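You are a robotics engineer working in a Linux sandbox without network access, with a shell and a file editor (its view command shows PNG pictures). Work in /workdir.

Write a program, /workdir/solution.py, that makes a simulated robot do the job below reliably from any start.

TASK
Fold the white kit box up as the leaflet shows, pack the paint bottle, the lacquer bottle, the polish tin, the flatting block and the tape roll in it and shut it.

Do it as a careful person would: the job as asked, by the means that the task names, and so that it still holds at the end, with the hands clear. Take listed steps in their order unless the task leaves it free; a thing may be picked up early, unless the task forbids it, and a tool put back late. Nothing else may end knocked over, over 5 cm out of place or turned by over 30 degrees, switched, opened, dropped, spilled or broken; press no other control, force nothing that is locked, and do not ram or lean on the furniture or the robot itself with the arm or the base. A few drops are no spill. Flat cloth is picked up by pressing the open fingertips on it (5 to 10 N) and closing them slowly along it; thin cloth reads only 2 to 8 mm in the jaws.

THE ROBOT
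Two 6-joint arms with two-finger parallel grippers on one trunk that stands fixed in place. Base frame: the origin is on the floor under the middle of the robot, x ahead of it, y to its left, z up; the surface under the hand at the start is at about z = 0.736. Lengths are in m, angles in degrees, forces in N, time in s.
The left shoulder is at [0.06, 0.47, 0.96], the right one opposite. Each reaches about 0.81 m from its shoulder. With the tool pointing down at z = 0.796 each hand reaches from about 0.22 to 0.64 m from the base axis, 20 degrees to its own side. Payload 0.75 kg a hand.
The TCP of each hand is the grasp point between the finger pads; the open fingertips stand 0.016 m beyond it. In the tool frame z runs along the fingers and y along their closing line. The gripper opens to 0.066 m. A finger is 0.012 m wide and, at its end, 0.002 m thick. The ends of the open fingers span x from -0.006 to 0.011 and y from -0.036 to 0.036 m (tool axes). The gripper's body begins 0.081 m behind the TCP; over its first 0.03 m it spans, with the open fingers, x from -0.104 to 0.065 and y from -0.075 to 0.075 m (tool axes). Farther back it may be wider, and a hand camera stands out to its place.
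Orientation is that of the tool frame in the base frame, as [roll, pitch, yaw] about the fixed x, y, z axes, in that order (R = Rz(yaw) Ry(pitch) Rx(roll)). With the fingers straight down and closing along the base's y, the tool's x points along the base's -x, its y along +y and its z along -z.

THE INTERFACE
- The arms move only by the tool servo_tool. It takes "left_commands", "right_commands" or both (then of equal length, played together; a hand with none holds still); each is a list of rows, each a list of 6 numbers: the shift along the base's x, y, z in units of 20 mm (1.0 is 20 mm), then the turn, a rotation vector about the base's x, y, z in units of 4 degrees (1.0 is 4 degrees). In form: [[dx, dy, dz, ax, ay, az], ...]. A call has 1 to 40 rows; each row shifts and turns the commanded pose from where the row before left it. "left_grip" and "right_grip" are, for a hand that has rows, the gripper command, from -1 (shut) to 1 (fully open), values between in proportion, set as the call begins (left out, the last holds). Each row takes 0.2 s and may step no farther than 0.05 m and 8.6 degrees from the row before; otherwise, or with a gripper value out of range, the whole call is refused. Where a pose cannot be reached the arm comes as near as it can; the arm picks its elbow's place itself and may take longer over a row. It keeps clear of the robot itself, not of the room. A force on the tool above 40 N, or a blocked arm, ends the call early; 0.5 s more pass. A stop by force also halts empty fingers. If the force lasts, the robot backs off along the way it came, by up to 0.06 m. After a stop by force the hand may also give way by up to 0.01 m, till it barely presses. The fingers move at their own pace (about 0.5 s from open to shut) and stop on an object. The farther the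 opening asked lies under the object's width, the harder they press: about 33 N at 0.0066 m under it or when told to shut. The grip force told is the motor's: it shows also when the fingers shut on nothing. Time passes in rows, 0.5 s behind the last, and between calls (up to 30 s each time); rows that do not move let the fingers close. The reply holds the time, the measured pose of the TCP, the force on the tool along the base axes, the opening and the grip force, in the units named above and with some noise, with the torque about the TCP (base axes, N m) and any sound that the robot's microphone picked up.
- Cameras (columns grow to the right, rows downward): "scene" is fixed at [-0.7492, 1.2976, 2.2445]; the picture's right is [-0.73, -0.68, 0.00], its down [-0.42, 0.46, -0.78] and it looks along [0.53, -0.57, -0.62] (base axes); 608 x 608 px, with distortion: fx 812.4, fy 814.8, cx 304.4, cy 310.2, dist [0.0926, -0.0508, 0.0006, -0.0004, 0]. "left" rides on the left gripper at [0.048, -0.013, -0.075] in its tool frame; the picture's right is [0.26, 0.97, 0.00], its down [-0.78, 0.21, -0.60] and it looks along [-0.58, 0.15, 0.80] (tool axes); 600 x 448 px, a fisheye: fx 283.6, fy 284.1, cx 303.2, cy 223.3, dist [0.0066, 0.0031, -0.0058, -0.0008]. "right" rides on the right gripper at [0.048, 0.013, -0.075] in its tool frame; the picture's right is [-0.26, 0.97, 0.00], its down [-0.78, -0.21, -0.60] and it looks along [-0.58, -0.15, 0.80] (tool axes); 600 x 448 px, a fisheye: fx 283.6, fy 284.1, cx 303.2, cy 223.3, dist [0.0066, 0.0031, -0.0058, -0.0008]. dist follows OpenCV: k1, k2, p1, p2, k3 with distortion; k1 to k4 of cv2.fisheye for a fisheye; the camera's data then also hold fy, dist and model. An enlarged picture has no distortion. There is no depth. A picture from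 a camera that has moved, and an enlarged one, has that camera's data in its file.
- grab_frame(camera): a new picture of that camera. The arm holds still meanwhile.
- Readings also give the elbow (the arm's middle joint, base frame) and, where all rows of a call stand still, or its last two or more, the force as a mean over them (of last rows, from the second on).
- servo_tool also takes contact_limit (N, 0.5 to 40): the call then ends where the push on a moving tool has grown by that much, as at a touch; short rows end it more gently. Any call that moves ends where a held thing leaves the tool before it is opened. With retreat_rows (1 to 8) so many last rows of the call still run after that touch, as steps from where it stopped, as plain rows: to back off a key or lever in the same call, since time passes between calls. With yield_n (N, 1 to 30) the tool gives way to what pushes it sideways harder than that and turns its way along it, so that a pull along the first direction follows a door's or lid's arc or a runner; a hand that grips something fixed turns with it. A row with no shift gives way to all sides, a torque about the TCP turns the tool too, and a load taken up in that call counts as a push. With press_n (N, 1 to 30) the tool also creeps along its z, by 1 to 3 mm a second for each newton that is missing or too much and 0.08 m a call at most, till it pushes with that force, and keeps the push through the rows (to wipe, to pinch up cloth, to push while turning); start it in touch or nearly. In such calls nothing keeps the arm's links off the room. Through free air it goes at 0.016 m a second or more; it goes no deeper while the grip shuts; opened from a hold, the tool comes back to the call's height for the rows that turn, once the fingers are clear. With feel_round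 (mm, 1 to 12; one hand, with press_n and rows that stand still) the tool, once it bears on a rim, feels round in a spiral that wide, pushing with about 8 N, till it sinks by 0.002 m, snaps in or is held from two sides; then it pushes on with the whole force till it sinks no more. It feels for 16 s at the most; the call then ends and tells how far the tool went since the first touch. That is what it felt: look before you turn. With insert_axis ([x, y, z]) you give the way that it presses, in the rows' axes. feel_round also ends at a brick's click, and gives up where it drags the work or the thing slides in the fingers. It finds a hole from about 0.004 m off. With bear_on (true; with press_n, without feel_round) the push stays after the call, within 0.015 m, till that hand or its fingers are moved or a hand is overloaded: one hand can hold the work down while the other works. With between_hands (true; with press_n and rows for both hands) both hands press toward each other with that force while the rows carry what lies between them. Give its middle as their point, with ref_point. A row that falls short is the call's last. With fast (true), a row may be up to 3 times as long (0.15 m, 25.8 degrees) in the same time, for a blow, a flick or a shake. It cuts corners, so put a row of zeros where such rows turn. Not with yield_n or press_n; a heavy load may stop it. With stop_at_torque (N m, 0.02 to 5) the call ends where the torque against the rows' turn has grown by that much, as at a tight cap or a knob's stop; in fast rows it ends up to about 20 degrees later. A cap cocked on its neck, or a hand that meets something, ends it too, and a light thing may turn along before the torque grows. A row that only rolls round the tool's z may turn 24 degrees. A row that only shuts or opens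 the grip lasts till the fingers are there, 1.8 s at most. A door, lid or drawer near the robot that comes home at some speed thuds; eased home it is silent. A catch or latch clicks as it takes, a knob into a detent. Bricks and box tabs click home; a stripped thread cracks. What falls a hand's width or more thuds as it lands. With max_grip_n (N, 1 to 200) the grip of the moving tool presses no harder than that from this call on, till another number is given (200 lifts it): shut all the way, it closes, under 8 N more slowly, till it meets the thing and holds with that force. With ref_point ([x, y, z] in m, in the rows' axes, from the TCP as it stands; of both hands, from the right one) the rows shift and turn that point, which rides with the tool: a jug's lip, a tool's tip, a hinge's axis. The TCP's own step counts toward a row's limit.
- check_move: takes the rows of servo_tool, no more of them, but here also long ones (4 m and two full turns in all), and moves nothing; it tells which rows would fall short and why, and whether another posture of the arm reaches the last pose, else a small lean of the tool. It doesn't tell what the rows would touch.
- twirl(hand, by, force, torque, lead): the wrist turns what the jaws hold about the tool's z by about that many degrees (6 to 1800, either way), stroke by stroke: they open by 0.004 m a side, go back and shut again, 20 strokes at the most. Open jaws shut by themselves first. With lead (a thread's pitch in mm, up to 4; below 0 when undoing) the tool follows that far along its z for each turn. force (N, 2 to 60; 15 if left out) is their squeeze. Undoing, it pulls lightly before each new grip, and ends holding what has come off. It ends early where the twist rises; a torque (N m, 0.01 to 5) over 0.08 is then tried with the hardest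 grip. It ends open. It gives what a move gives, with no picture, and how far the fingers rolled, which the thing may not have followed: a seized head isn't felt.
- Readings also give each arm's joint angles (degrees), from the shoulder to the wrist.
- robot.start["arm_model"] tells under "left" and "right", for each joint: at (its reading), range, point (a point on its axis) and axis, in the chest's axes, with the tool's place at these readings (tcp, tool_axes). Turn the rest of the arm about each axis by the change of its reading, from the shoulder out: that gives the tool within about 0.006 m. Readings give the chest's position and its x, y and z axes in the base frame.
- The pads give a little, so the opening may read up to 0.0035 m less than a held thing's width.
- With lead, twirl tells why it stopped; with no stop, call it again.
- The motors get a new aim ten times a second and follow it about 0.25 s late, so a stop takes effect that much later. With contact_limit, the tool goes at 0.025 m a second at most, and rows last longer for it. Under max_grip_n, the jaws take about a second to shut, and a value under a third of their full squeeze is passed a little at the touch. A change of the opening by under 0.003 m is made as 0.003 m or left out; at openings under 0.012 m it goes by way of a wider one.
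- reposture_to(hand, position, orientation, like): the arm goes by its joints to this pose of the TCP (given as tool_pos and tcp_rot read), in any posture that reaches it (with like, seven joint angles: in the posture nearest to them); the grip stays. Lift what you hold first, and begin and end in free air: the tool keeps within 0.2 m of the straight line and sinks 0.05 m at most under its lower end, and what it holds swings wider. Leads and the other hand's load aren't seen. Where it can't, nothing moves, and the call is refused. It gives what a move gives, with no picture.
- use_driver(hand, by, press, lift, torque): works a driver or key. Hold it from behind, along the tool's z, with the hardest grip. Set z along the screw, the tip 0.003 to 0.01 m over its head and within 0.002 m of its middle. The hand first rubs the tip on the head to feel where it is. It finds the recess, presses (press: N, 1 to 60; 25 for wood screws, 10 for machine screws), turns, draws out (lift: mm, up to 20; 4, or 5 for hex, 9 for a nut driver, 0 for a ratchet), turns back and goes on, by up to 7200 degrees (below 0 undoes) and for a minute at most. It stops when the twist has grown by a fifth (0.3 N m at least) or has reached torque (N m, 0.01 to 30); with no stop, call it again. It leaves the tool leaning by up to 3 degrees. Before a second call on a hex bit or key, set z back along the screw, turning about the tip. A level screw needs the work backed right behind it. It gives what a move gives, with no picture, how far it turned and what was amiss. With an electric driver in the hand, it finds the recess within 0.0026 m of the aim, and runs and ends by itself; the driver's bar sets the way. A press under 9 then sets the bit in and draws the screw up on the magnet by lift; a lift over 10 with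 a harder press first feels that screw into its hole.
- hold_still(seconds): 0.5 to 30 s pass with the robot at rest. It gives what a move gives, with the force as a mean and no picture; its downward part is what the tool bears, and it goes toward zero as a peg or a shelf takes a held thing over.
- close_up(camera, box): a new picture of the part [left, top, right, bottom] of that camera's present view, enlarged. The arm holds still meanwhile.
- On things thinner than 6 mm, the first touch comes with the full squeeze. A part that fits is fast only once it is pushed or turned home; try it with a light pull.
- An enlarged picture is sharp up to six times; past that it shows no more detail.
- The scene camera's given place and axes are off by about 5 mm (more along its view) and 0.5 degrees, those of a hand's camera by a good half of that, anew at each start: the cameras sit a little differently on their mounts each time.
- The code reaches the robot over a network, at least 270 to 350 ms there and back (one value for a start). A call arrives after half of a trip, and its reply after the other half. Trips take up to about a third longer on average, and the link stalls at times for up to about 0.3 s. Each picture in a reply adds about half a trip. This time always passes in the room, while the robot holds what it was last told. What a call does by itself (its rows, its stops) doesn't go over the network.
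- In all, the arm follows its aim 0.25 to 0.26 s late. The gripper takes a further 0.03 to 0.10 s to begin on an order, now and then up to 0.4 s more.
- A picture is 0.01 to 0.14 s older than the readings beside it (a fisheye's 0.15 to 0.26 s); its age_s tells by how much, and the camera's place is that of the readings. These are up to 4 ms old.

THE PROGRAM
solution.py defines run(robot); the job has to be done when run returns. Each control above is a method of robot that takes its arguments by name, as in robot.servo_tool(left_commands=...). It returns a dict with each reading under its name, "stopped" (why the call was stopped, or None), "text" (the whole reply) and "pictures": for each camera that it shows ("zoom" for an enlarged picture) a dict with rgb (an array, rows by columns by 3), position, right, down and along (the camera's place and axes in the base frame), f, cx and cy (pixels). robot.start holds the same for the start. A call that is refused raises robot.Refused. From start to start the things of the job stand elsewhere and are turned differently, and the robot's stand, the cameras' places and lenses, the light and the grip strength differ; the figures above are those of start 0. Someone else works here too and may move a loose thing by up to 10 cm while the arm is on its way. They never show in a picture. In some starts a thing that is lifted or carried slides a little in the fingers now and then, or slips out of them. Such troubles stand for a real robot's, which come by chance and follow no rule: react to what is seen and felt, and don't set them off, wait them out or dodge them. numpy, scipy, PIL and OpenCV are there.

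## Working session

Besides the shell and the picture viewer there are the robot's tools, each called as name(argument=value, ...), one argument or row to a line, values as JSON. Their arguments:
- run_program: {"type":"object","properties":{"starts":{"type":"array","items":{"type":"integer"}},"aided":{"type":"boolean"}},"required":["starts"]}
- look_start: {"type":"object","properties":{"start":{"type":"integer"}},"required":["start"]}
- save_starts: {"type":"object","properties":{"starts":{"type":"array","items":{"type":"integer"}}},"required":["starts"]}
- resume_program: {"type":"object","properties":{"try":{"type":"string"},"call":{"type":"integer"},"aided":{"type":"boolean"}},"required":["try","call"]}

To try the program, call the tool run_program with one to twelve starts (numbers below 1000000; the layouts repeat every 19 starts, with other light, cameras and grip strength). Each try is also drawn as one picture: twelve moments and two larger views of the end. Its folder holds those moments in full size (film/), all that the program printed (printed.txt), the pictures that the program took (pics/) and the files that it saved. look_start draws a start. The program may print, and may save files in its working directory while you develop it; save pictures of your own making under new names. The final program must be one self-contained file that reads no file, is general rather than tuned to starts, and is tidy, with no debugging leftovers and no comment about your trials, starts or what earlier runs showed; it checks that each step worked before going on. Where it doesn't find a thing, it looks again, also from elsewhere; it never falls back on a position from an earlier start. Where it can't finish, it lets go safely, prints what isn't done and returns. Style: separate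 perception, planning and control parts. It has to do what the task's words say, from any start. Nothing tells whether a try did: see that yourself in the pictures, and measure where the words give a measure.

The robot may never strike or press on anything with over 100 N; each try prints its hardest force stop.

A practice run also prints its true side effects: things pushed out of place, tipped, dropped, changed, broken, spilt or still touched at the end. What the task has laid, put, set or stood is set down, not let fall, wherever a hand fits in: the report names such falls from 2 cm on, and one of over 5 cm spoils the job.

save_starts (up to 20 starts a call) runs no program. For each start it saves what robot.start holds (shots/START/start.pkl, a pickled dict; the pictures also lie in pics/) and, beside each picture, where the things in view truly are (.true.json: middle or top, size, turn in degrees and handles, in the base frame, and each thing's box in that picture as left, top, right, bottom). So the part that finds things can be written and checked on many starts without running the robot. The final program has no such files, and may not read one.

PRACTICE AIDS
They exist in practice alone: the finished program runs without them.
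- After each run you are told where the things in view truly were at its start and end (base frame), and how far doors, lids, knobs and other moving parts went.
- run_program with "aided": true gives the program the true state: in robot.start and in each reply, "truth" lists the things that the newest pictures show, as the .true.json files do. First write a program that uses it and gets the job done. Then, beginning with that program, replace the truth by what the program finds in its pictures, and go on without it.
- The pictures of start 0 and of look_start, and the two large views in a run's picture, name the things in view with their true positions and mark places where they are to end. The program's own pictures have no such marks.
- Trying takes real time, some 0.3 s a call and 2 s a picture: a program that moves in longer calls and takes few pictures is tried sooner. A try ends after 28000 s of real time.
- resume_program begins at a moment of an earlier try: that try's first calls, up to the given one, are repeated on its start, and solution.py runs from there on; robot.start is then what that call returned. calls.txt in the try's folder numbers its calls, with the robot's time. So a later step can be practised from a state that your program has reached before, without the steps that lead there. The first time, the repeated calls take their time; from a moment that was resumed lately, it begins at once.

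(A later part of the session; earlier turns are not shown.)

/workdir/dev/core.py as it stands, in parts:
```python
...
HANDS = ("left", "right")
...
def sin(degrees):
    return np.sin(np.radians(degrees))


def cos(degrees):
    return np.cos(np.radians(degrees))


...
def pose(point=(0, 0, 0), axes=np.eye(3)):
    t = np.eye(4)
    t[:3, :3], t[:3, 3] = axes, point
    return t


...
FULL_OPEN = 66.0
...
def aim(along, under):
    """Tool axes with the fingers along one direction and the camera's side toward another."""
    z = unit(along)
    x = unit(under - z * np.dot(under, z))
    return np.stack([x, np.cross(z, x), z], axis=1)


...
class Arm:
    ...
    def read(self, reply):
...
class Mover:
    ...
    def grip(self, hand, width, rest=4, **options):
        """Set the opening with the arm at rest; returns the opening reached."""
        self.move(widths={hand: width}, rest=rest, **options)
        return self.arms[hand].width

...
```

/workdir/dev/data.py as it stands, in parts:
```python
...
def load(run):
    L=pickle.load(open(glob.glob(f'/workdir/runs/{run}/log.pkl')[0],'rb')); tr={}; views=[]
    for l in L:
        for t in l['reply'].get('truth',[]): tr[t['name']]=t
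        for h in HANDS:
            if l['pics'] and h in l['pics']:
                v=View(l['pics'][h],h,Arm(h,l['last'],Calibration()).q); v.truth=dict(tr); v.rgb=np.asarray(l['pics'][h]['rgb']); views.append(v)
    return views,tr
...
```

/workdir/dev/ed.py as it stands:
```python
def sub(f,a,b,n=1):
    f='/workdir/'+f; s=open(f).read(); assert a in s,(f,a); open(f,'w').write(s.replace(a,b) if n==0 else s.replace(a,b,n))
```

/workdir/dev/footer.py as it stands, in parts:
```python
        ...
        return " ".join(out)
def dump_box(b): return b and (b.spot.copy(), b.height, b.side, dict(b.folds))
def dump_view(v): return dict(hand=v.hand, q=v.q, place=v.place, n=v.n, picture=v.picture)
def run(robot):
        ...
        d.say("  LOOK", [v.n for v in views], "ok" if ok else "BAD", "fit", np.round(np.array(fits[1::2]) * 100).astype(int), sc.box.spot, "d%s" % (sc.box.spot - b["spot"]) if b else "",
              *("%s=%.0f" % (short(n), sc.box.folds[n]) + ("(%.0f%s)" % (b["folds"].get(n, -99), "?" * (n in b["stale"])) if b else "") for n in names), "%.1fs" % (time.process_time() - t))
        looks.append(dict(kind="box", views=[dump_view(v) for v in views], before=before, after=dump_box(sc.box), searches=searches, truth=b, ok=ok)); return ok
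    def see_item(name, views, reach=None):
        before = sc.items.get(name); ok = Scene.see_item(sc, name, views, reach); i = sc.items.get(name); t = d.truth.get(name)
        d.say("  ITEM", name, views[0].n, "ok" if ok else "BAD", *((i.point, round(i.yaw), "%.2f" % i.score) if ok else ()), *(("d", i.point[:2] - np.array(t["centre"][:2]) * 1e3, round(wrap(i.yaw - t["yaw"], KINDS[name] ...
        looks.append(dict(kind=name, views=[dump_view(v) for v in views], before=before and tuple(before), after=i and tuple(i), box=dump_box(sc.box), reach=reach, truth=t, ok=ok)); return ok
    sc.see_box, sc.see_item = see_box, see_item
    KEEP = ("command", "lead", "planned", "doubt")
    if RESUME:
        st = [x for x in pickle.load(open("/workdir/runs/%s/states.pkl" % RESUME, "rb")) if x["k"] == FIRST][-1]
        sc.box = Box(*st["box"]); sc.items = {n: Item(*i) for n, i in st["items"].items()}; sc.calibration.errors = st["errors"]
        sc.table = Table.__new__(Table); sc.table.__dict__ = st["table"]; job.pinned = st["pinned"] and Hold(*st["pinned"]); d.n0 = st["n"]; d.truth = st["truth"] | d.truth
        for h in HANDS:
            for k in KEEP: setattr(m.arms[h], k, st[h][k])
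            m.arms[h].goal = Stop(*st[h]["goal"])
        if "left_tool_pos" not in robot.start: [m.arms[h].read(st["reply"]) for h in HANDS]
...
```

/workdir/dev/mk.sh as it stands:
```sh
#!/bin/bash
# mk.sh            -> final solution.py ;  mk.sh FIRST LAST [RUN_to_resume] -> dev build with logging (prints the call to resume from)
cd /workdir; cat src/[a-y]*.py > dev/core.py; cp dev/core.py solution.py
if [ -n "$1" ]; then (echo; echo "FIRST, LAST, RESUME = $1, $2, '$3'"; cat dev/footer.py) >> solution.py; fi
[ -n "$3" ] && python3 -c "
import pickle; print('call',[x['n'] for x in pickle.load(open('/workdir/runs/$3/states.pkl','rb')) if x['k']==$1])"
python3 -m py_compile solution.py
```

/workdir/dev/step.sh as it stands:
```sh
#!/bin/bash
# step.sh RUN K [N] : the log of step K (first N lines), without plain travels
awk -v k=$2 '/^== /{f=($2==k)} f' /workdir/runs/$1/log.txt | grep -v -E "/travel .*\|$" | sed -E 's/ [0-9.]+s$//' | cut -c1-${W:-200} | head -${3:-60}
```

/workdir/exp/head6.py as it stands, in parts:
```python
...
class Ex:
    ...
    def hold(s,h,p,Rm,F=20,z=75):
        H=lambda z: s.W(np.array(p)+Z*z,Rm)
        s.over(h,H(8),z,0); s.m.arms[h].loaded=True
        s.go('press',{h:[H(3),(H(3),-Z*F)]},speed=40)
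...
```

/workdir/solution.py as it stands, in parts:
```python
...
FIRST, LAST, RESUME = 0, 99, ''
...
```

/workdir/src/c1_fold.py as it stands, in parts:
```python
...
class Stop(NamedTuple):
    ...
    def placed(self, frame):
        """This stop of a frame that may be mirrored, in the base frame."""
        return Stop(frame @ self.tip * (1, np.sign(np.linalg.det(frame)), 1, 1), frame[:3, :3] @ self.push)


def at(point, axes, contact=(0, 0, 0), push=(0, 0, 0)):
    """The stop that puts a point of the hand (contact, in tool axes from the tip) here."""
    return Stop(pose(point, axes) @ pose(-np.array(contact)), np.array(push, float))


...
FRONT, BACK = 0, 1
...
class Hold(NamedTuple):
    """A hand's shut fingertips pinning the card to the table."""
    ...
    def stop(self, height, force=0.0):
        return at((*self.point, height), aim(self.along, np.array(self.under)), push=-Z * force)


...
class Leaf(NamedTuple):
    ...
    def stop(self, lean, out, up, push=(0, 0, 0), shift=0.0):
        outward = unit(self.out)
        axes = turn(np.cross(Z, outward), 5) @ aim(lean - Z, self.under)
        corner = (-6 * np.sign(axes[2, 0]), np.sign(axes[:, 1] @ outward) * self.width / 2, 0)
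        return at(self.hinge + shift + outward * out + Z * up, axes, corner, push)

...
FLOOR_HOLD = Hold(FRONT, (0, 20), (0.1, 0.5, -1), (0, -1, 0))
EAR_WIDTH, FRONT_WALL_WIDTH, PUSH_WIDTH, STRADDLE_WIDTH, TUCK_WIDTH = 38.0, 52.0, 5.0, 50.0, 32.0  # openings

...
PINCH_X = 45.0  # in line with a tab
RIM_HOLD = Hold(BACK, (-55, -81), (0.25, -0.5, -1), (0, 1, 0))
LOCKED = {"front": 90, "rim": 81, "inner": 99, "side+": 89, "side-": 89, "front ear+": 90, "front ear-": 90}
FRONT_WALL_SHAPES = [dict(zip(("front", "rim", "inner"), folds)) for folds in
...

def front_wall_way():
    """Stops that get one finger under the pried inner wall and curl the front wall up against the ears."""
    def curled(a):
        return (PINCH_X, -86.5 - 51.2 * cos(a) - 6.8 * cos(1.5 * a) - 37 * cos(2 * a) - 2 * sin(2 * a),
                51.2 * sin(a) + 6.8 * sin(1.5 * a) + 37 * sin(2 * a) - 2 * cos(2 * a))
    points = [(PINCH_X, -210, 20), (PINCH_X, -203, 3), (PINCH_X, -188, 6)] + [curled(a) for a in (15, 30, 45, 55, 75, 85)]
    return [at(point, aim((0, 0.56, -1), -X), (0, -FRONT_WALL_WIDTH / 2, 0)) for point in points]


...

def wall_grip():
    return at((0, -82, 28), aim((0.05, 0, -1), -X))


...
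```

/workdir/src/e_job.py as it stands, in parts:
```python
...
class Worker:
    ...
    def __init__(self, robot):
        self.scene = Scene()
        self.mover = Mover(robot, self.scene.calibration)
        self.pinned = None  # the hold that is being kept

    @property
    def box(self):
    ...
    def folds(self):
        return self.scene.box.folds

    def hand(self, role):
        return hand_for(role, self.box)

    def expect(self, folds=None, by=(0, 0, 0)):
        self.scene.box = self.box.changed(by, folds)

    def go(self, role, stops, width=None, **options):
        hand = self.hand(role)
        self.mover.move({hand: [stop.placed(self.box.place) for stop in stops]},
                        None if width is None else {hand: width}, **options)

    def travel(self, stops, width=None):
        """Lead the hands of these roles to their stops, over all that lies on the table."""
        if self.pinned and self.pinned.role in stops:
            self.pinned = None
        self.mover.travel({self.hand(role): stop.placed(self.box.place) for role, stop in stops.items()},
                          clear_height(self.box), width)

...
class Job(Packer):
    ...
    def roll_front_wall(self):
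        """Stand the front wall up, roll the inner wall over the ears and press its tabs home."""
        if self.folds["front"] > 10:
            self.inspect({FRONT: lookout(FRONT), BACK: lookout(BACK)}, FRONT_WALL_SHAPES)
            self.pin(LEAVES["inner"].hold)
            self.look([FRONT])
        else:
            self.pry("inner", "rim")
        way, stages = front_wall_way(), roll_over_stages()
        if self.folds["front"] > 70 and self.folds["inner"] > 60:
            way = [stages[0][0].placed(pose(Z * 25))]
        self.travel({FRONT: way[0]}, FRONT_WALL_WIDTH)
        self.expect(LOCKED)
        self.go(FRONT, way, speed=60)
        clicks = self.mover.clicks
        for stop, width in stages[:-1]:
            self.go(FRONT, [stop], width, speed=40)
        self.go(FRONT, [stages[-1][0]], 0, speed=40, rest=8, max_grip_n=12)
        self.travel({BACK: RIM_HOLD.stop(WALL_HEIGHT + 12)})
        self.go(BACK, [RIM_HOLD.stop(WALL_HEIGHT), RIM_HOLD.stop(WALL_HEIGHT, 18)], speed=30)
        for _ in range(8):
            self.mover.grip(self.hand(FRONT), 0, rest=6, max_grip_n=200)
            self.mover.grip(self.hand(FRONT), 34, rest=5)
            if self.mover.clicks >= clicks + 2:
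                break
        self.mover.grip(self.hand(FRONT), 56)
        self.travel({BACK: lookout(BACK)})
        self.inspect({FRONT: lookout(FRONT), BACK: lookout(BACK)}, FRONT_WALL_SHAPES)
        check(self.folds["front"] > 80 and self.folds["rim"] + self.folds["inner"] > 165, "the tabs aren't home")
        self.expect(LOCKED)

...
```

```bash
cd /workdir && PYTHONPATH=dev python3 - <<'EOF'
from ed import sub
f='src/c1_fold.py'
s=open(f).read()
a=s.index('def front_wall_way():'); b=s.index('def wall_grip')
s=s[:a]+'''def curled(angle, width=0.0):
    """The leading fingertip on the inner wall, when the front wall and the rim are both bent by this angle."""
    y, z = sum(length * np.array([cos(a), sin(a)])
               for length, a in ((51.2, angle), (6.8, 1.5 * angle), (37, 2 * angle), (2, 2 * angle - 90)))
    return leading_tip(-86.5 - y, z, width)


def leading_tip(y, z, width=0.0):
    return at((PINCH_X, y, z), aim((0, 0.56, -1), -X), (0, width / 2 + 1, 0))


def front_wall_way():
    """Stops that get the shut fingers under the pried inner wall and lift it."""
    return [leading_tip(-210, 20), leading_tip(-203, 3), leading_tip(-190, 5)] + [curled(a) for a in (15, 30, 45)]


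def roll_over_stages():
    """(stops, opening): one finger backs the front wall while the other wraps the inner wall round the ears."""
    stages = [([curled(55, 52)], 52), ([curled(75, 52), curled(85, 52)], 52)]
    for outer, inner in (((-90, 30), (-47, 55)), ((-89, 28), (-45, 40)), ((-89, 24), (-50, 28)),
                         ((-89, 19), (-60, 19)), ((-88, 17), (-78, 17))):
        outer, inner = np.array([PINCH_X, *outer]), np.array([PINCH_X, *inner])
        axes = aim(np.cross(inner - outer, X), -X)
        stages.append(([at((outer + inner) / 2, axes, push=-4 * Z)], np.linalg.norm(inner - outer)))
    return stages


'''+s[b:]
open(f,'w').write(s)
sub(f,'EAR_WIDTH, FRONT_WALL_WIDTH, PUSH_WIDTH, STRADDLE_WIDTH, TUCK_WIDTH = 38.0, 52.0, 5.0','EAR_WIDTH, PUSH_WIDTH, STRADDLE_WIDTH, TUCK_WIDTH = 38.0, 5.0')
f='src/e_job.py'
s=open(f).read()
a=s.index('        way, stages = front_wall_way(), roll_over_stages()'); b=s.index('        self.travel({BACK: RIM_HOLD')
s=s[:a]+'''        stages, clicks = roll_over_stages(), self.mover.clicks
        if self.folds["front"] > 70 and self.folds["inner"] > 60:
            stages = stages[3:]
            self.travel({FRONT: stages[0][0][0].placed(pose(Z * 35))}, FULL_OPEN)
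        else:
            way = front_wall_way()
            self.travel({FRONT: way[0]}, 0)
            self.go(FRONT, way[1:], speed=60)
        self.expect(LOCKED)
        for stops, width in stages[:-1]:
            self.go(FRONT, stops, width, speed=50)
        self.go(FRONT, stages[-1][0], 0, speed=40, rest=8, max_grip_n=12)
'''+s[b:]
open(f,'w').write(s)
sub(f,'self.mover.grip(self.hand(FRONT), 56)','self.mover.grip(self.hand(FRONT), FULL_OPEN)')
# resume: pick the run by the start's number
sub('dev/footer.py','def dump_box(b)','import os\nif RESUME: RESUME = RESUME + "_" + os.path.basename(os.getcwd()).split("_")[1]\ndef dump_box(b)')
s=open('dev/mk.sh').read()
a=s.index('import pickle;'); b=s.index('python3 -m py')
open('dev/mk.sh','w').write(s[:a]+'''import pickle,glob
for r in sorted(glob.glob('/workdir/runs/$3_*')): print(r[14:],'call',[x['n'] for x in pickle.load(open(r+'/states.pkl','rb')) if x['k']==$1])"
'''+s[b:])
EOF
dev/mk.sh 9 99 058; for s in 6 8 1; do echo S$s; awk '/^== 3/{f=1} /^== 9/{f=0} f' runs/058_start$s/log.txt | grep -E "LOOK" | sed -E 's/LOOK \[[0-9, ]*\] ok fit //; s/ \[[-0-9. ]*\] d/ d/; s/ [0-9.]+s$//' | tr '\n' ';'; echo; done
```

```text
058_start1 call [137]
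058_start6 call [158]
058_start8 call [160]
S6
[93] d[1.9 1.2 -0.2] s+=0(0?);[92] d[2.2 1.2 -0.2] s+=-0(0);[94] d[2. 1.3 -0.3] s+=0(0);[96] d[2.2 0.7 0.3] s+=11(11);[92] d[2.2 0.6 0.3] s+=81(80);[98] d[1.8 0.5 0.3] s-=-1(0);[98] d[1.9 0.5 0.4] s-=-0(0);[99] d[1.9 0.9 -0.2] s-=-0(0);[98] d[1.2 1. -0.2] s-=-0(0);[98] d[2. 0.2 0.2] s-=9(10);[98] d[1.8 0.3 0.4] s-=83(83);[93] d[2.2 1.1 0.3] fe-=-0(-1);[94] d[2.4 1.1 0.4] fe-=-0(-1?);[93] d[1.7 1. 0.3] fe-=87(89);[95] d[1.5 0.9 0.4] fe+=-0(-1?);[93] d[1.8 0.6 0.3] fe+=88(90?);[98] d[2.1 0.8 0.4] be-=-0(-1);[97] d[2.3 1.1 0.4] be-=-0(-1);[96] d[2.5 0.3 0.6] be-=89(88);[96] d[2.5 0.4 0.5] be+=-2(-1?);[95] d[1.8 -0.1 0.4] be+=90(88?);
S8
[91] d[1.4 -0.4 -0.1] s+=-1(0?);[90] d[1.9 -0.5 0. ] s+=-1(0);[95] d[2.1 -1.2 0.1] s+=10(11);[91] d[2.1 -1.4 0.2] s+=80(80);[95] d[1.8 -0.9 0.2] s-=0(0);[92] d[1.4 -0.2 0.1] s-=0(0);[93] d[2.2 -0.7 -0.4] s-=24(24);[94] d[2. -0.5 -0.4] s-=84(84);[84] d[2.3 -0.9 -0.4] fe-=0(-0);[87] d[1.4 -0.7 -0.4] fe-=0(-0?);[92] d[1.6 -0.9 -0.4] fe-=88(90?);[92] d[1.2 -0.8 -0.5] fe+=-0(-1?);[94] d[1.2 -0.8 -0.5] fe+=87(90?);[97] d[1.8 -1.3 -0.5] be-=-0(-0);[97] d[2.5 -0.8 -0.5] be-=-0(-0);[89] d[2.7 -0.1 -0.6] be-=88(88);[90] d[2.9 -0.1 -0.6] be+=-1(-1?);[90] d[2.5 0.1 -0.5] be+=89(88?);
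S1
[82] d[-3. 1.3 0.1] s+=0(0?);[75] d[-2.4 2. 0.1] s+=-0(0);[93] d[-2.7 1.3 0.2] s+=12(12);[88] d[-2.8 1. 0.2] s+=80(80);[100] d[-3.4 1.2 0.2] s-=-1(0);[98] d[-3.6 1.4 0.2] s-=-0(0);[96] d[-2.6 1.4 0.4] s-=24(24);[98] d[-3.1 1.5 0.4] s-=84(84);[92] d[-2.7 1.9 0.5] fe-=-0(-1);[94] d[-2.9 1.9 0.5] fe-=-0(-1?);[95] d[-3.2 1.2 0.6] fe-=88(90);[93] d[-3.5 1.3 0.6] fe+=-1(-1?);[96] d[-2.6 1.4 0.6] fe+=87(89?);[96] d[-2.7 1.6 0.6] be-=-0(-1);[97] d[-2.3 2.1 -0.3] be-=-0(-1);[95] d[-2.4 1.8 -0.2] be-=89(88);[97] d[-2.6 1.5 -0.3] be+=-2(-1?);[98] d[-3.3 1.1 0.6] be+=92(90?);
```

resume_program(
  try="058_start6",
  call=158,
  aided=true,
)

```text
start 6: the program ran to its end; ended at 677 s after 125 calls; force stops 2, the hardest at 40 N; side effects: none; picture: runs/059_start6/film.png
truly, at the start (base frame, m): white kit box middle [0.39, -0.05, 0.742], turned 0.0 degrees; paint bottle middle [0.35, -0.336, 0.751], turned -85.0 degrees; white kit box inside top [0.39, -0.049, 0.743], turned 0.0 degrees; lacquer bottle middle [0.384, -0.455, 0.751], turned -91.0 degrees; polish tin middle [0.49, -0.34, 0.75], turned 131.0 degrees; flatting block middle [0.283, 0.336, 0.75], turned -37.0 degrees; tape roll middle [0.444, 0.369, 0.749], turned 100.0 degrees; white kit box back wall middle [0.39, 0.062, 0.742], turned to -0.0 degrees (shut 90.0, open 0.0); white kit box left back ear middle [0.268, 0.062, 0.742], turned to 0.0 degrees (shut 90.0, open 0.0); white kit box lid middle [0.39, 0.169, 0.742], turned to 0.0 degrees (shut 90.0, open 0.0); white kit box left lid wing middle [0.279, 0.172, 0.742], turned to 0.0 degrees (shut 90.0, open 0.0); white kit box left side middle [0.268, -0.05, 0.742], turned to 0.0 degrees (shut 90.0, open 0.0); white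 kit box right back ear middle [0.512, 0.061, 0.742], turned to 0.0 degrees (shut 90.0, open 0.0); white kit box right lid wing middle [0.502, 0.172, 0.742], turned to 0.0 degrees (shut 90.0, open 0.0); white kit box left front ear middle [0.268, -0.163, 0.742], turned to -0.0 degrees (shut 90.0, open 0.0); white kit box right side middle [0.512, -0.05, 0.742], turned to 0.0 degrees (shut 90.0, open 0.0)
truly, at the end (base frame, m): white kit box middle [0.441, -0.021, 0.742], turned -11.0 degrees; paint bottle middle [0.35, -0.336, 0.751], turned -85.0 degrees; lacquer bottle middle [0.384, -0.455, 0.751], turned -91.0 degrees; polish tin middle [0.49, -0.34, 0.75], turned 131.0 degrees; flatting block middle [0.257, 0.347, 0.75], turned -37.0 degrees; tape roll middle [0.438, 0.403, 0.749], turned 103.0 degrees; white kit box left lid wing middle [0.372, 0.218, 0.742], turned to 0.1 degrees (shut 90.0, open 0.0); white kit box lid flap middle [0.5, 0.295, 0.742], turned to 0.1 degrees (shut 90.0, open 0.0); white kit box wall top middle [0.419, -0.136, 0.786], turned to 36.0 degrees (shut 90.0, open 0.0); white kit box inner wall middle [0.423, -0.113, 0.797], turned to 73.0 degrees (shut 90.0, open 0.0); white kit box lid middle [0.481, 0.194, 0.742], turned to 0.0 degrees (shut 90.0, open 0.0); white kit box front wall middle [0.422, -0.122, 0.762], turned to 53.2 degrees (shut 90.0, open 0.0); white kit box left front ear middle [0.356, -0.092, 0.771], turned to 86.9 degrees (shut 90.0, open 0.0); white kit box left back ear middle [0.386, 0.075, 0.771], turned to 86.7 degrees (shut 90.0, open 0.0); white kit box back wall middle [0.461, 0.089, 0.742], turned to -0.0 degrees (shut 90.0, open 0.0); white kit box right lid wing middle [0.592, 0.177, 0.742], turned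 to 0.0 degrees (shut 90.0, open 0.0)
truly, parts that move: white kit box back wall turns from 90 (shut) to 0 (open) degrees: -0 at the start, -0 to 0.2 on the way, -0 at the end; white kit box left back ear turns from 90 (shut) to 0 (open) degrees: 0 at the start, -0.6 to 146.4 on the way, 86.7 at the end; white kit box lid turns from 90 (shut) to 0 (open) degrees: 0 at the start, 0 to 0 on the way, 0 at the end; white kit box left lid wing turns from 90 (shut) to 0 (open) degrees: 0 at the start, 0 to 0.1 on the way, 0.1 at the end; white kit box left side turns from 90 (shut) to 0 (open) degrees: 0 at the start, 0 to 138.7 on the way, 86 at the end; white kit box right back ear turns from 90 (shut) to 0 (open) degrees: 0 at the start, -1.3 to 148.2 on the way, 87.5 at the end; white kit box right lid wing turns from 90 (shut) to 0 (open) degrees: 0 at the start, 0 to 0 on the way, 0 at the end; white kit box left front ear turns from 90 (shut) to 0 (open) degrees: -0 at the start, -8.5 to 149.5 on the way, 86.9 at the end
lock the front wall: stopped in row 4 (right hand): the force on the tool passed its limit at 40 N (the readings are from after the stop); the commanded pose is now the measured one
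lock the front wall: stopped in row 3 (right hand): the force on the tool passed its limit at 40 N (the readings are from after the stop); the commanded pose is now the measured one
lock the front wall: the tabs aren't home
lock the front wall: the tabs aren't home
FAILED 9 lock the front wall
```

```bash
cd /workdir; ls runs | tail -2; dev/step.sh 059_start6 9 50
```

```text
058_start8
059_start6
== 9 lock the front wall call 158 t=404
159 inspect/travel r[2 -70 78] e[3 -1 0] F[-1 0 -8] w0 | s+=77 fe+=90 s-=79 fe-=89 be-=88 box=[416 -43 -2 0] paint=[350 -336 751 -85 0] lacquer=[384 -455 751 -91 0] polish=[490 -340 750 131 0] flattin
160 inspect/travel r[20 -214 132] e[0 1 2] F[11 6 -4] w0 | be+=88
LOOK [3] ok fit [99] [417.4 -43. -1.6] d[1.4 0. 0.4] rim=1(0)
163 pry/pin l[0 65 4] e[0 1 1] F[10 -8 26] w0 |
LOOK [6] ok fit [97] [417.7 -43. -1.5] d[1.7 -0. 0.5] rim=1(0)
166 roll_front_wall/pry r[4 -168 0] e[-2 2 0] F[-6 -12 10] w51 |
167 roll_front_wall/pry r[7 -140 47] e[1 4 3] F[-2 -9 -4] w51 | rim=25 inner=38
168 roll_front_wall/pry r[6 -180 40] e[0 1 1] F[12 8 -5] w50 | rim=7 inner=14
LOOK [13] ok fit [94] [419.2 -41.9 -0.9] d[2.2 0.1 0.1] rim=20(7)
173 roll_front_wall r[46 -132 78] e[1 -4 -1] F[-2 -3 -9] w0 | front=41 rim=19 inner=28
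174 roll_front_wall r[46 -131 72] e[1 -2 1] F[4 0 7] w52 | front=58
175 roll_front_wall r[47 -76 55] e[2 -2 4] F[-12 -9 7] w52 | front=94 rim=28 inner=36 fe+=109
176 roll_front_wall r[47 -71 49] e[2 -2 7] F[-10 -13 16] w49 | rim=34 inner=42
# 177 ['stopped in row 4 (right hand): the force on the tool passed its limit at 40 N (the readings are from after the stop); the comman
177 roll_front_wall r[49 -69 52] e[0 0 0] F[10 5 4] w45 | inner=49 box=[419 -41 0 0]
PRINT lock the front wall: stopped in row 4 (right hand): the force on the tool passed its limit at 40 N (the readings are from after the stop); the commanded pose is now the measured one
178 withdraw l[1 88 69] e[5 -4 12] F[6 -6 -7] w0 | s+=79 fe-=112
179 withdraw r[55 -78 120] e[6 5 10] F[-1 0 -7] w45 | front=52 rim=16 inner=25 fe+=90 box=[419 15 3 0] tape=[442 387 749 101 0]
181 withdraw/travel l[-75 368 166] e[1 -3 1] F[10 -4 -2] w0 r[-67 -291 166] e[-2 -2 2] F[11 5 0] w45 | fe-=90
LOOK [25, 26] ok fit [30 89] [420.6 14.8 2.8] d[1.6 -0.2 -0.2] front=59(52) inner=6(25) rim=15(16)
186 roll_front_wall/pin l[-1 63 4] e[-1 -1 1] F[8 -7 26] w0 |
LOOK [29] ok fit [84] [421.1 14. 2.8] d[2.1 -0. -0.2]
189 roll_front_wall r[46 -130 80] e[1 -1 1] F[-13 -8 1] w0 |
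190 roll_front_wall r[45 -130 72] e[0 -1 1] F[3 1 5] w52 | front=61
191 roll_front_wall r[46 -76 54] e[1 -1 2] F[-14 -12 6] w52 | front=93 rim=29 inner=39 fe+=106
192 roll_front_wall r[47 -72 47] e[2 -3 5] F[-8 -11 12] w49 | rim=34 inner=48
193 roll_front_wall r[50 -69 50] e[5 -2 16] F[-19 -21 18] w44 | rim=30 inner=59
# 194 ['stopped in row 3 (right hand): the force on the tool passed its limit at 40 N (the readings are from after the stop); the comman
194 roll_front_wall r[51 -66 53] e[0 0 0] F[5 4 4] w38 | inner=62
PRINT lock the front wall: stopped in row 3 (right hand): the force on the tool passed its limit at 40 N (the readings are from after the stop); the commanded pose is now the measured one
195 withdraw l[0 85 66] e[5 -6 9] F[9 -7 -8] w0 | fe-=104
196 withdraw r[54 -67 125] e[5 5 12] F[-1 0 -7] w39 | front=53 rim=16 inner=33 fe+=90 box=[423 30 4 0] flatting=[280 342 750 -37 0] tape=[439 402 749 103 0]
199 inspect/travel l[-2 151 128] e[-2 1 -2] F[-9 7 1] w0 r[-2 -153 126] e[-2 -3 -4] F[-10 -8 0] w39 | fe-=89
LOOK [42, 43] ok fit [94] [424.5 30.3 4.3] d[1.5 0.3 0.3] front=52(53) inner=48(33) rim=2(16)
203 roll_front_wall/pin l[-1 64 4] e[-1 0 1] F[7 -8 22] w0 |
LOOK [46] ok fit [95] [424.8 30.3 4.3] d[1.8 0.3 0.3]
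206 roll_front_wall r[45 -128 78] e[0 0 -1] F[-15 -9 1] w0 |
207 roll_front_wall r[45 -129 71] e[0 0 0] F[3 1 5] w52 | front=58
208 roll_front_wall r[46 -76 54] e[1 -2 2] F[-13 -13 6] w52 | front=91 rim=26 inner=47 fe+=94
209 roll_front_wall r[47 -72 43] e[2 -3 0] F[-9 -10 10] w49 | rim=34 inner=60 fe+=96
210 roll_front_wall r[49 -69 40] e[4 -2 6] F[-14 -15 10] w46 | rim=26 inner=81 s+=81 fe+=93 s-=81
211 roll_front_wall r[50 -68 38] e[5 2 12] F[-13 -15 13] w39 | inner=91
212 roll_front_wall r[50 -71 34] e[5 3 15] F[7 4 22] w32 | front=89 inner=106 s+=83 fe+=90 s-=83
213 roll_front_wall r[47 -76 33] e[2 7 16] F[9 12 2] w25 | rim=30 inner=112 s+=85 s-=85
214 roll_front_wall/travel l[-2 65 72] e[0 1 -2] F[0 1 -8] w0 | rim=32 inner=117 box=[423 28 4 0]
215 roll_front_wall/travel l[-58 -80 59] e[-3 1 -6] F[-7 13 3] w0 | inner=123 s+=87 s-=87
216 roll_front_wall l[-56 -81 55] e[-1 0 2] F[6 -11 23] w0 | rim=38
217 roll_front_wall/grip r[49 -84 29] e[4 -1 12] F[9 8 6] w8 | rim=55
218 roll_front_wall/grip r[49 -84 29] e[4 -1 12] F[-1 -1 2] w34 | rim=58 inner=94
```

```bash
cd /workdir && dev/step.sh 059_start6 9 150 | tail -n +51 | sed 's/roll_front_wall//' | cut -c1-130
```

```text
219 /grip r[49 -84 29] e[4 -1 12] F[-4 -4 2] w8 | rim=70 inner=110 s+=88 s-=88 flatting=[257 347 750 -37 0]
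220 /grip r[48 -84 29] e[3 -1 12] F[-4 -4 2] w34 | rim=53 inner=102 box=[422 26 5 0]
221 /grip r[48 -84 29] e[3 -1 12] F[-13 -13 1] w8 | rim=59 inner=120 box=[422 29 5 0]
222 /grip r[48 -83 29] e[3 0 12] F[-14 -14 1] w34 | rim=50 inner=105 box=[422 26 5 0]
223 /grip r[48 -83 29] e[3 0 12] F[-15 -15 1] w8 | rim=58 inner=121 box=[422 29 5 1]
224 /grip r[48 -83 29] e[3 0 12] F[-15 -15 1] w34 | rim=49 inner=104 box=[423 24 5 0]
225 /grip r[48 -83 29] e[3 0 12] F[-14 -14 2] w8 | rim=58 inner=121 box=[422 30 5 1]
226 /grip r[48 -83 29] e[3 0 12] F[-14 -13 2] w34 | rim=49 inner=103 box=[423 23 5 0]
227 /grip r[48 -83 29] e[3 0 12] F[-14 -13 2] w8 | rim=58 inner=121 box=[422 30 5 1]
228 /grip r[48 -83 29] e[3 0 12] F[-14 -13 2] w34 | rim=48 inner=104 box=[423 24 5 0]
229 /grip r[48 -84 29] e[3 -1 12] F[-14 -14 1] w8 | rim=58 inner=121 box=[422 30 5 1]
230 /grip r[48 -83 29] e[3 0 12] F[-14 -13 2] w34 | rim=49 inner=103 box=[422 24 5 0]
231 /grip r[48 -84 29] e[3 -1 12] F[-14 -13 2] w8 | rim=58 inner=121 box=[422 29 5 1]
232 /grip r[48 -83 30] e[3 0 13] F[-14 -14 2] w34 | rim=49 inner=104 box=[422 25 5 0]
233 /grip r[48 -83 30] e[3 0 13] F[-14 -14 2] w66 |
234 /travel l[-61 -63 73] e[2 0 -1] F[0 1 -7] w0 | front=58 rim=36 inner=73 s+=81 fe+=87 s-=83 fe-=87 box=[422 25 7 0]
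236 inspect/travel r[49 -84 72] e[1 -1 -2] F[-2 -3 -6] w66 | front=53
LOOK [80, 81] ok fit [92] [423.1 26.2 6.9] d[2.1 0.2 -0.1] front=57(53) inner=52(73) rim=54(36)
PRINT lock the front wall: the tabs aren't home
LOOK [84, 85] ok fit [93] [423.1 26.5 6.9] d[2.1 0.5 -0.1] front=58(53) inner=52(73) rim=53(36)
245 /pin l[0 64 4] e[0 0 1] F[10 -9 19] w0 |
LOOK [88] ok fit [91] [423.1 26.6 6.9] d[2.1 0.6 -0.1]
248  r[44 -129 76] e[-1 -1 -3] F[-12 -8 0] w0 |
249  r[44 -129 72] e[-1 0 1] F[3 2 5] w52 |
250  r[47 -71 69] e[2 3 18] F[-19 -15 18] w52 | front=73 rim=47 inner=61 s+=84 fe+=113 box=[421 27 7 0]
251  r[47 -59 69] e[2 9 27] F[-17 -13 24] w47 | front=87 rim=50 inner=54 s+=91 fe+=131 s-=89
252  r[47 -54 63] e[2 13 29] F[-5 -3 23] w45 | front=90 inner=52 s-=84
253  r[47 -57 59] e[2 13 33] F[-20 -16 22] w39 | fe+=128
254  r[47 -60 56] e[2 15 37] F[-21 -16 25] w28 | s+=89 fe+=119
255  r[48 -71 54] e[3 12 37] F[9 13 19] w1 | inner=59 s+=92 fe+=115
256 /travel l[1 66 74] e[0 0 0] F[-1 0 -7] w0 | fe-=94
258  l[-55 -81 57] e[0 0 4] F[-5 7 22] w0 | fe+=113
259 /grip r[48 -71 54] e[3 12 37] F[8 12 17] w0 | rim=52
260 /grip r[49 -71 54] e[4 12 37] F[-5 1 16] w33 | front=86 rim=55 inner=63 fe+=105 fe-=89 box=[430 19 3 0]
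261 /grip r[51 -78 49] e[6 5 32] F[-9 -7 12] w0 | rim=53 inner=67
262 /grip r[50 -75 49] e[5 8 32] F[-2 1 11] w33 | rim=50 inner=72 fe+=103 box=[439 10 -4 0]
263 /grip r[49 -80 40] e[4 3 23] F[1 2 7] w0 | rim=48 inner=76
264 /grip r[48 -79 38] e[3 4 21] F[-1 0 5] w34 | front=89 rim=41 inner=89 fe+=100 box=[445 -3 -9 0]
265 /grip r[48 -81 35] e[3 2 18] F[-4 -3 3] w0 | rim=48 inner=101 s+=86 fe+=89 s-=86
266 /grip r[48 -81 34] e[3 2 17] F[-8 -7 2] w34 |
267 /grip r[48 -82 33] e[3 1 16] F[2 2 3] w0 |
268 /grip r[47 -83 32] e[2 0 15] F[-17 -15 2] w34 |
269 /grip r[47 -83 32] e[2 0 15] F[-6 -5 3] w0 |
270 /grip r[47 -83 32] e[2 0 15] F[-3 -3 3] w34 |
271 /grip r[47 -83 32] e[2 0 15] F[-3 -3 3] w0 |
272 /grip r[47 -83 32] e[2 0 15] F[-3 -3 3] w34 |
273 /grip r[47 -83 32] e[2 0 15] F[-3 -3 3] w0 |
274 /grip r[47 -83 31] e[2 0 14] F[-3 -3 3] w34 |
275 /grip r[45 -81 32] e[0 2 15] F[-4 -2 3] w66 | box=[442 -13 -10 0]
# 276 ['left hand out of reach, approached as far as the arm can: row 5 (row 5: the arm would meet the other arm; short by 0.008 m
278 inspect/travel r[45 -81 72] e[0 0 -3] F[7 6 -6] w66 | front=53 rim=36 inner=73 s+=81 fe+=86 fe-=87 box=[441 -21 -11 0]
LOOK [122, 123] ok fit [8 93] [442.6 -20.6 -10.7] d[1.6 0.4 0.3] front=52(53) inner=71(73) rim=38(36)
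PRINT lock the front wall: the tabs aren't home
PRINT FAILED 9 lock the front wall
```

```bash
cd /workdir && PYTHONPATH=dev python3 - <<'EOF'
from ed import sub
f='src/c1_fold.py'
sub(f,'''    stages = [([curled(55, 52)], 52), ([curled(75, 52), curled(85, 52)], 52)]
    for outer, inner in (((-90, 30), (-47, 55)), ((-89, 28), (-45, 40)), ((-89, 24), (-50, 28)),
                         ((-89, 19), (-60, 19)), ((-88, 17), (-78, 17))):''','''    stages = [([curled(55, 50)], 50), ([curled(75, 50)], 50)]
    for outer, inner in (((-92, 32), (-57, 58)), ((-90, 27), (-56, 43)), ((-89, 23), (-59, 32)),
                         ((-89, 19), (-65, 22)), ((-88, 17), (-78, 17))):''')
sub(f,'''RIM_HOLD = Hold(BACK, (-55, -81), (0.25, -0.5, -1), (0, 1, 0))
''','')
sub(f,'''def wall_grip''','''def on_rim(height, force=0.0):
    """The fingers' flank laid across the front wall's rim, where it can't slip off."""
    return at((-62, -81, height), aim((-0.05, -1.15, -1), Y), (10, 0, -18), -Z * force)


def wall_grip''')
f='src/e_job.py'
sub(f,'RIM_HOLD.stop','on_rim',0)
sub(f,'''        self.pinned = None
        for hand, arm in self.mover.arms.items():
''','''        hands, hold, self.pinned = HANDS, self.pinned, None
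        if hold:
            hands = self.hand(1 - hold.role), self.hand(hold.role)
            self.go(hold.role, [hold.stop(3, 15)], speed=40)
        for hand in hands:
            arm = self.mover.arms[hand]
''')
sub(f,'''            self.mover.grip(self.hand(FRONT), 34, rest=5)''','''            self.mover.grip(self.hand(FRONT), 22, rest=5)''')
sub('dev/footer.py','    KEEP = (','''    if LAST < 50:
        def attempt(title, step):
            try: step(); return True
            except Trouble as e: print(title, e); return False
        job.attempt = attempt
    KEEP = (''')
EOF
dev/mk.sh 9 9 058; python3 dev/dry.py 6,8 9 9
```

```text
058_start1 call [137]
058_start6 call [158]
058_start8 call [160]
START 6
  !! roll_front_wall:1528/travel:1307/travel:1260 {'l f+/r cam': 12, 'l rail/r rail': 4, 'l rail/r f+': 16, 'l rail/r cam': 11}
  !! roll_front_wall:1529 {'l f+/r cam': 12, 'l rail/r f+': 9, 'l rail/r rail': 3, 'l rail/r cam': 5}
  !! roll_front_wall:1536/travel:1307/travel:1254 {'l f+/r cam': 12, 'l rail/r f+': 8, 'l rail/r rail': 3, 'l rail/r cam': 5}
  !! roll_front_wall:1536/travel:1307/travel:1260 {'l f+/r cam': 14, 'l rail/r rail': 6}
START 8
  !! roll_front_wall:1528/travel:1307/travel:1260 {'l rail/r rail': 4, 'l cam/r f-': 12, 'l f-/r rail': 16, 'l cam/r rail': 11}
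  !! roll_front_wall:1529 {'l f-/r rail': 9, 'l rail/r rail': 3, 'l cam/r f-': 12, 'l cam/r rail': 5}
  !! roll_front_wall:1536/travel:1307/travel:1254 {'l f-/r rail': 8, 'l rail/r rail': 3, 'l cam/r f-': 12, 'l cam/r rail': 5}
  !! roll_front_wall:1536/travel:1307/travel:1260 {'l rail/r rail': 6, 'l cam/r f-': 14}
```

resume_program(
  try="058_start6",
  call=158,
  aided=true,
)

```text
start 6: the program ran to its end; ended at 450 s after 20 calls; force stops 0; side effects: kit box is still touched; kit box front is still touched; kit box inner is still touched; picture: runs/060_start6/film.png
truly, at the start (base frame, m): white kit box middle [0.39, -0.05, 0.742], turned 0.0 degrees; paint bottle middle [0.35, -0.336, 0.751], turned -85.0 degrees; white kit box inside top [0.39, -0.049, 0.743], turned 0.0 degrees; lacquer bottle middle [0.384, -0.455, 0.751], turned -91.0 degrees; polish tin middle [0.49, -0.34, 0.75], turned 131.0 degrees; flatting block middle [0.283, 0.336, 0.75], turned -37.0 degrees; tape roll middle [0.444, 0.369, 0.749], turned 100.0 degrees; white kit box back wall middle [0.39, 0.062, 0.742], turned to -0.0 degrees (shut 90.0, open 0.0); white kit box left back ear middle [0.268, 0.062, 0.742], turned to 0.0 degrees (shut 90.0, open 0.0); white kit box lid middle [0.39, 0.169, 0.742], turned to 0.0 degrees (shut 90.0, open 0.0); white kit box left lid wing middle [0.279, 0.172, 0.742], turned to 0.0 degrees (shut 90.0, open 0.0); white kit box left side middle [0.268, -0.05, 0.742], turned to 0.0 degrees (shut 90.0, open 0.0); white kit box right back ear middle [0.512, 0.061, 0.742], turned to 0.0 degrees (shut 90.0, open 0.0); white kit box right lid wing middle [0.502, 0.172, 0.742], turned to 0.0 degrees (shut 90.0, open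 0.0); white kit box left front ear middle [0.268, -0.163, 0.742], turned to -0.0 degrees (shut 90.0, open 0.0); white kit box right side middle [0.512, -0.05, 0.742], turned to 0.0 degrees (shut 90.0, open 0.0)
truly, at the end (base frame, m): white kit box middle [0.418, -0.042, 0.742], turned -1.0 degrees; paint bottle middle [0.35, -0.336, 0.751], turned -85.0 degrees; white kit box inside top [0.418, -0.041, 0.743], turned -1.0 degrees; lacquer bottle middle [0.384, -0.455, 0.751], turned -91.0 degrees; polish tin middle [0.49, -0.34, 0.75], turned 131.0 degrees; flatting block middle [0.283, 0.336, 0.75], turned -37.0 degrees; white kit box right front ear middle [0.489, -0.125, 0.772], turned to 92.4 degrees (shut 90.0, open 0.0); white kit box back wall middle [0.419, 0.07, 0.742], turned to 0.0 degrees (shut 90.0, open 0.0); white kit box wall top middle [0.417, -0.127, 0.796], turned to 20.6 degrees (shut 90.0, open 0.0); white kit box inner wall middle [0.417, -0.102, 0.791], turned to 88.7 degrees (shut 90.0, open 0.0); white kit box front wall middle [0.417, -0.128, 0.768], turned to 90.8 degrees (shut 90.0, open 0.0); white kit box left back ear middle [0.347, 0.043, 0.771], turned to 87.6 degrees (shut 90.0, open 0.0); white kit box right back ear middle [0.491, 0.041, 0.771], turned to 88.4 degrees (shut 90.0, open 0.0); white kit box right side middle [0.518, -0.043, 0.767], turned to 81.1 degrees (shut 90.0, open 0.0); white kit box left side middle [0.318, -0.041, 0.767], turned to 81.1 degrees (shut 90.0, open 0.0); white kit box left front ear middle [0.346, -0.123, 0.772], turned to 92.4 degrees (shut 90.0, open 0.0)
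truly, parts that move: white kit box back wall turns from 90 (shut) to 0 (open) degrees: -0 at the start, -0 to -0 on the way, 0 at the end; white kit box left back ear turns from 90 (shut) to 0 (open) degrees: 0 at the start, 0 to 87.6 on the way, 87.6 at the end; white kit box lid turns from 90 (shut) to 0 (open) degrees: 0 at the start, 0 to 0 on the way, -0 at the end; white kit box left lid wing turns from 90 (shut) to 0 (open) degrees: 0 at the start, 0 to 0 on the way, 0 at the end; white kit box left side turns from 90 (shut) to 0 (open) degrees: 0 at the start, 0 to 81.1 on the way, 81.1 at the end; white kit box right back ear turns from 90 (shut) to 0 (open) degrees: 0 at the start, 0 to 88.5 on the way, 88.4 at the end; white kit box right lid wing turns from 90 (shut) to 0 (open) degrees: 0 at the start, 0 to 0 on the way, 0 at the end; white kit box left front ear turns from 90 (shut) to 0 (open) degrees: -0 at the start, -0 to 96 on the way, 92.4 at the end
lock the front wall stopped in row 3 (right hand): the held thing left the tool; the commanded pose is now the measured one
FAILED 9 lock the front wall
```

```bash
cd /workdir; dev/step.sh 060_start6 9 50 | tail -n +7 | sed 's/roll_front_wall//' | cut -c1-130
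```

```text
167 /pry r[7 -141 47] e[1 3 3] F[-3 -8 -3] w52 | rim=28 inner=32
168 /pry r[5 -180 39] e[-1 2 0] F[12 8 -5] w50 | rim=9 inner=11
LOOK [13] ok fit [93] [419.7 -42.2 -0.9] d[2.7 -0.2 0.1] rim=19(9)
173  r[46 -132 77] e[1 -4 -2] F[-1 -2 -8] w0 | front=41 rim=23 inner=24 box=[418 -42 -1 0]
174  r[46 -131 72] e[1 -2 0] F[-1 -2 6] w50 | front=59
175  r[47 -90 66] e[2 -1 3] F[-12 -9 6] w50 | front=89 rim=21 inner=23
176  r[47 -76 49] e[2 -2 4] F[2 -4 13] w44 | front=91 inner=59 fe+=94 fe-=96
177  r[48 -73 45] e[3 0 10] F[-16 -13 18] w38 | inner=76 s+=80 fe-=94
# 178 ['stopped in row 3 (right hand): the held thing left the tool; the commanded pose is now the measured one']
178  r[49 -72 44] e[0 0 0] F[8 5 5] w32 | inner=89 fe+=92 s-=81
PRINT lock the front wall stopped in row 3 (right hand): the held thing left the tool; the commanded pose is now the measured one
PRINT FAILED 9 lock the front wall
```

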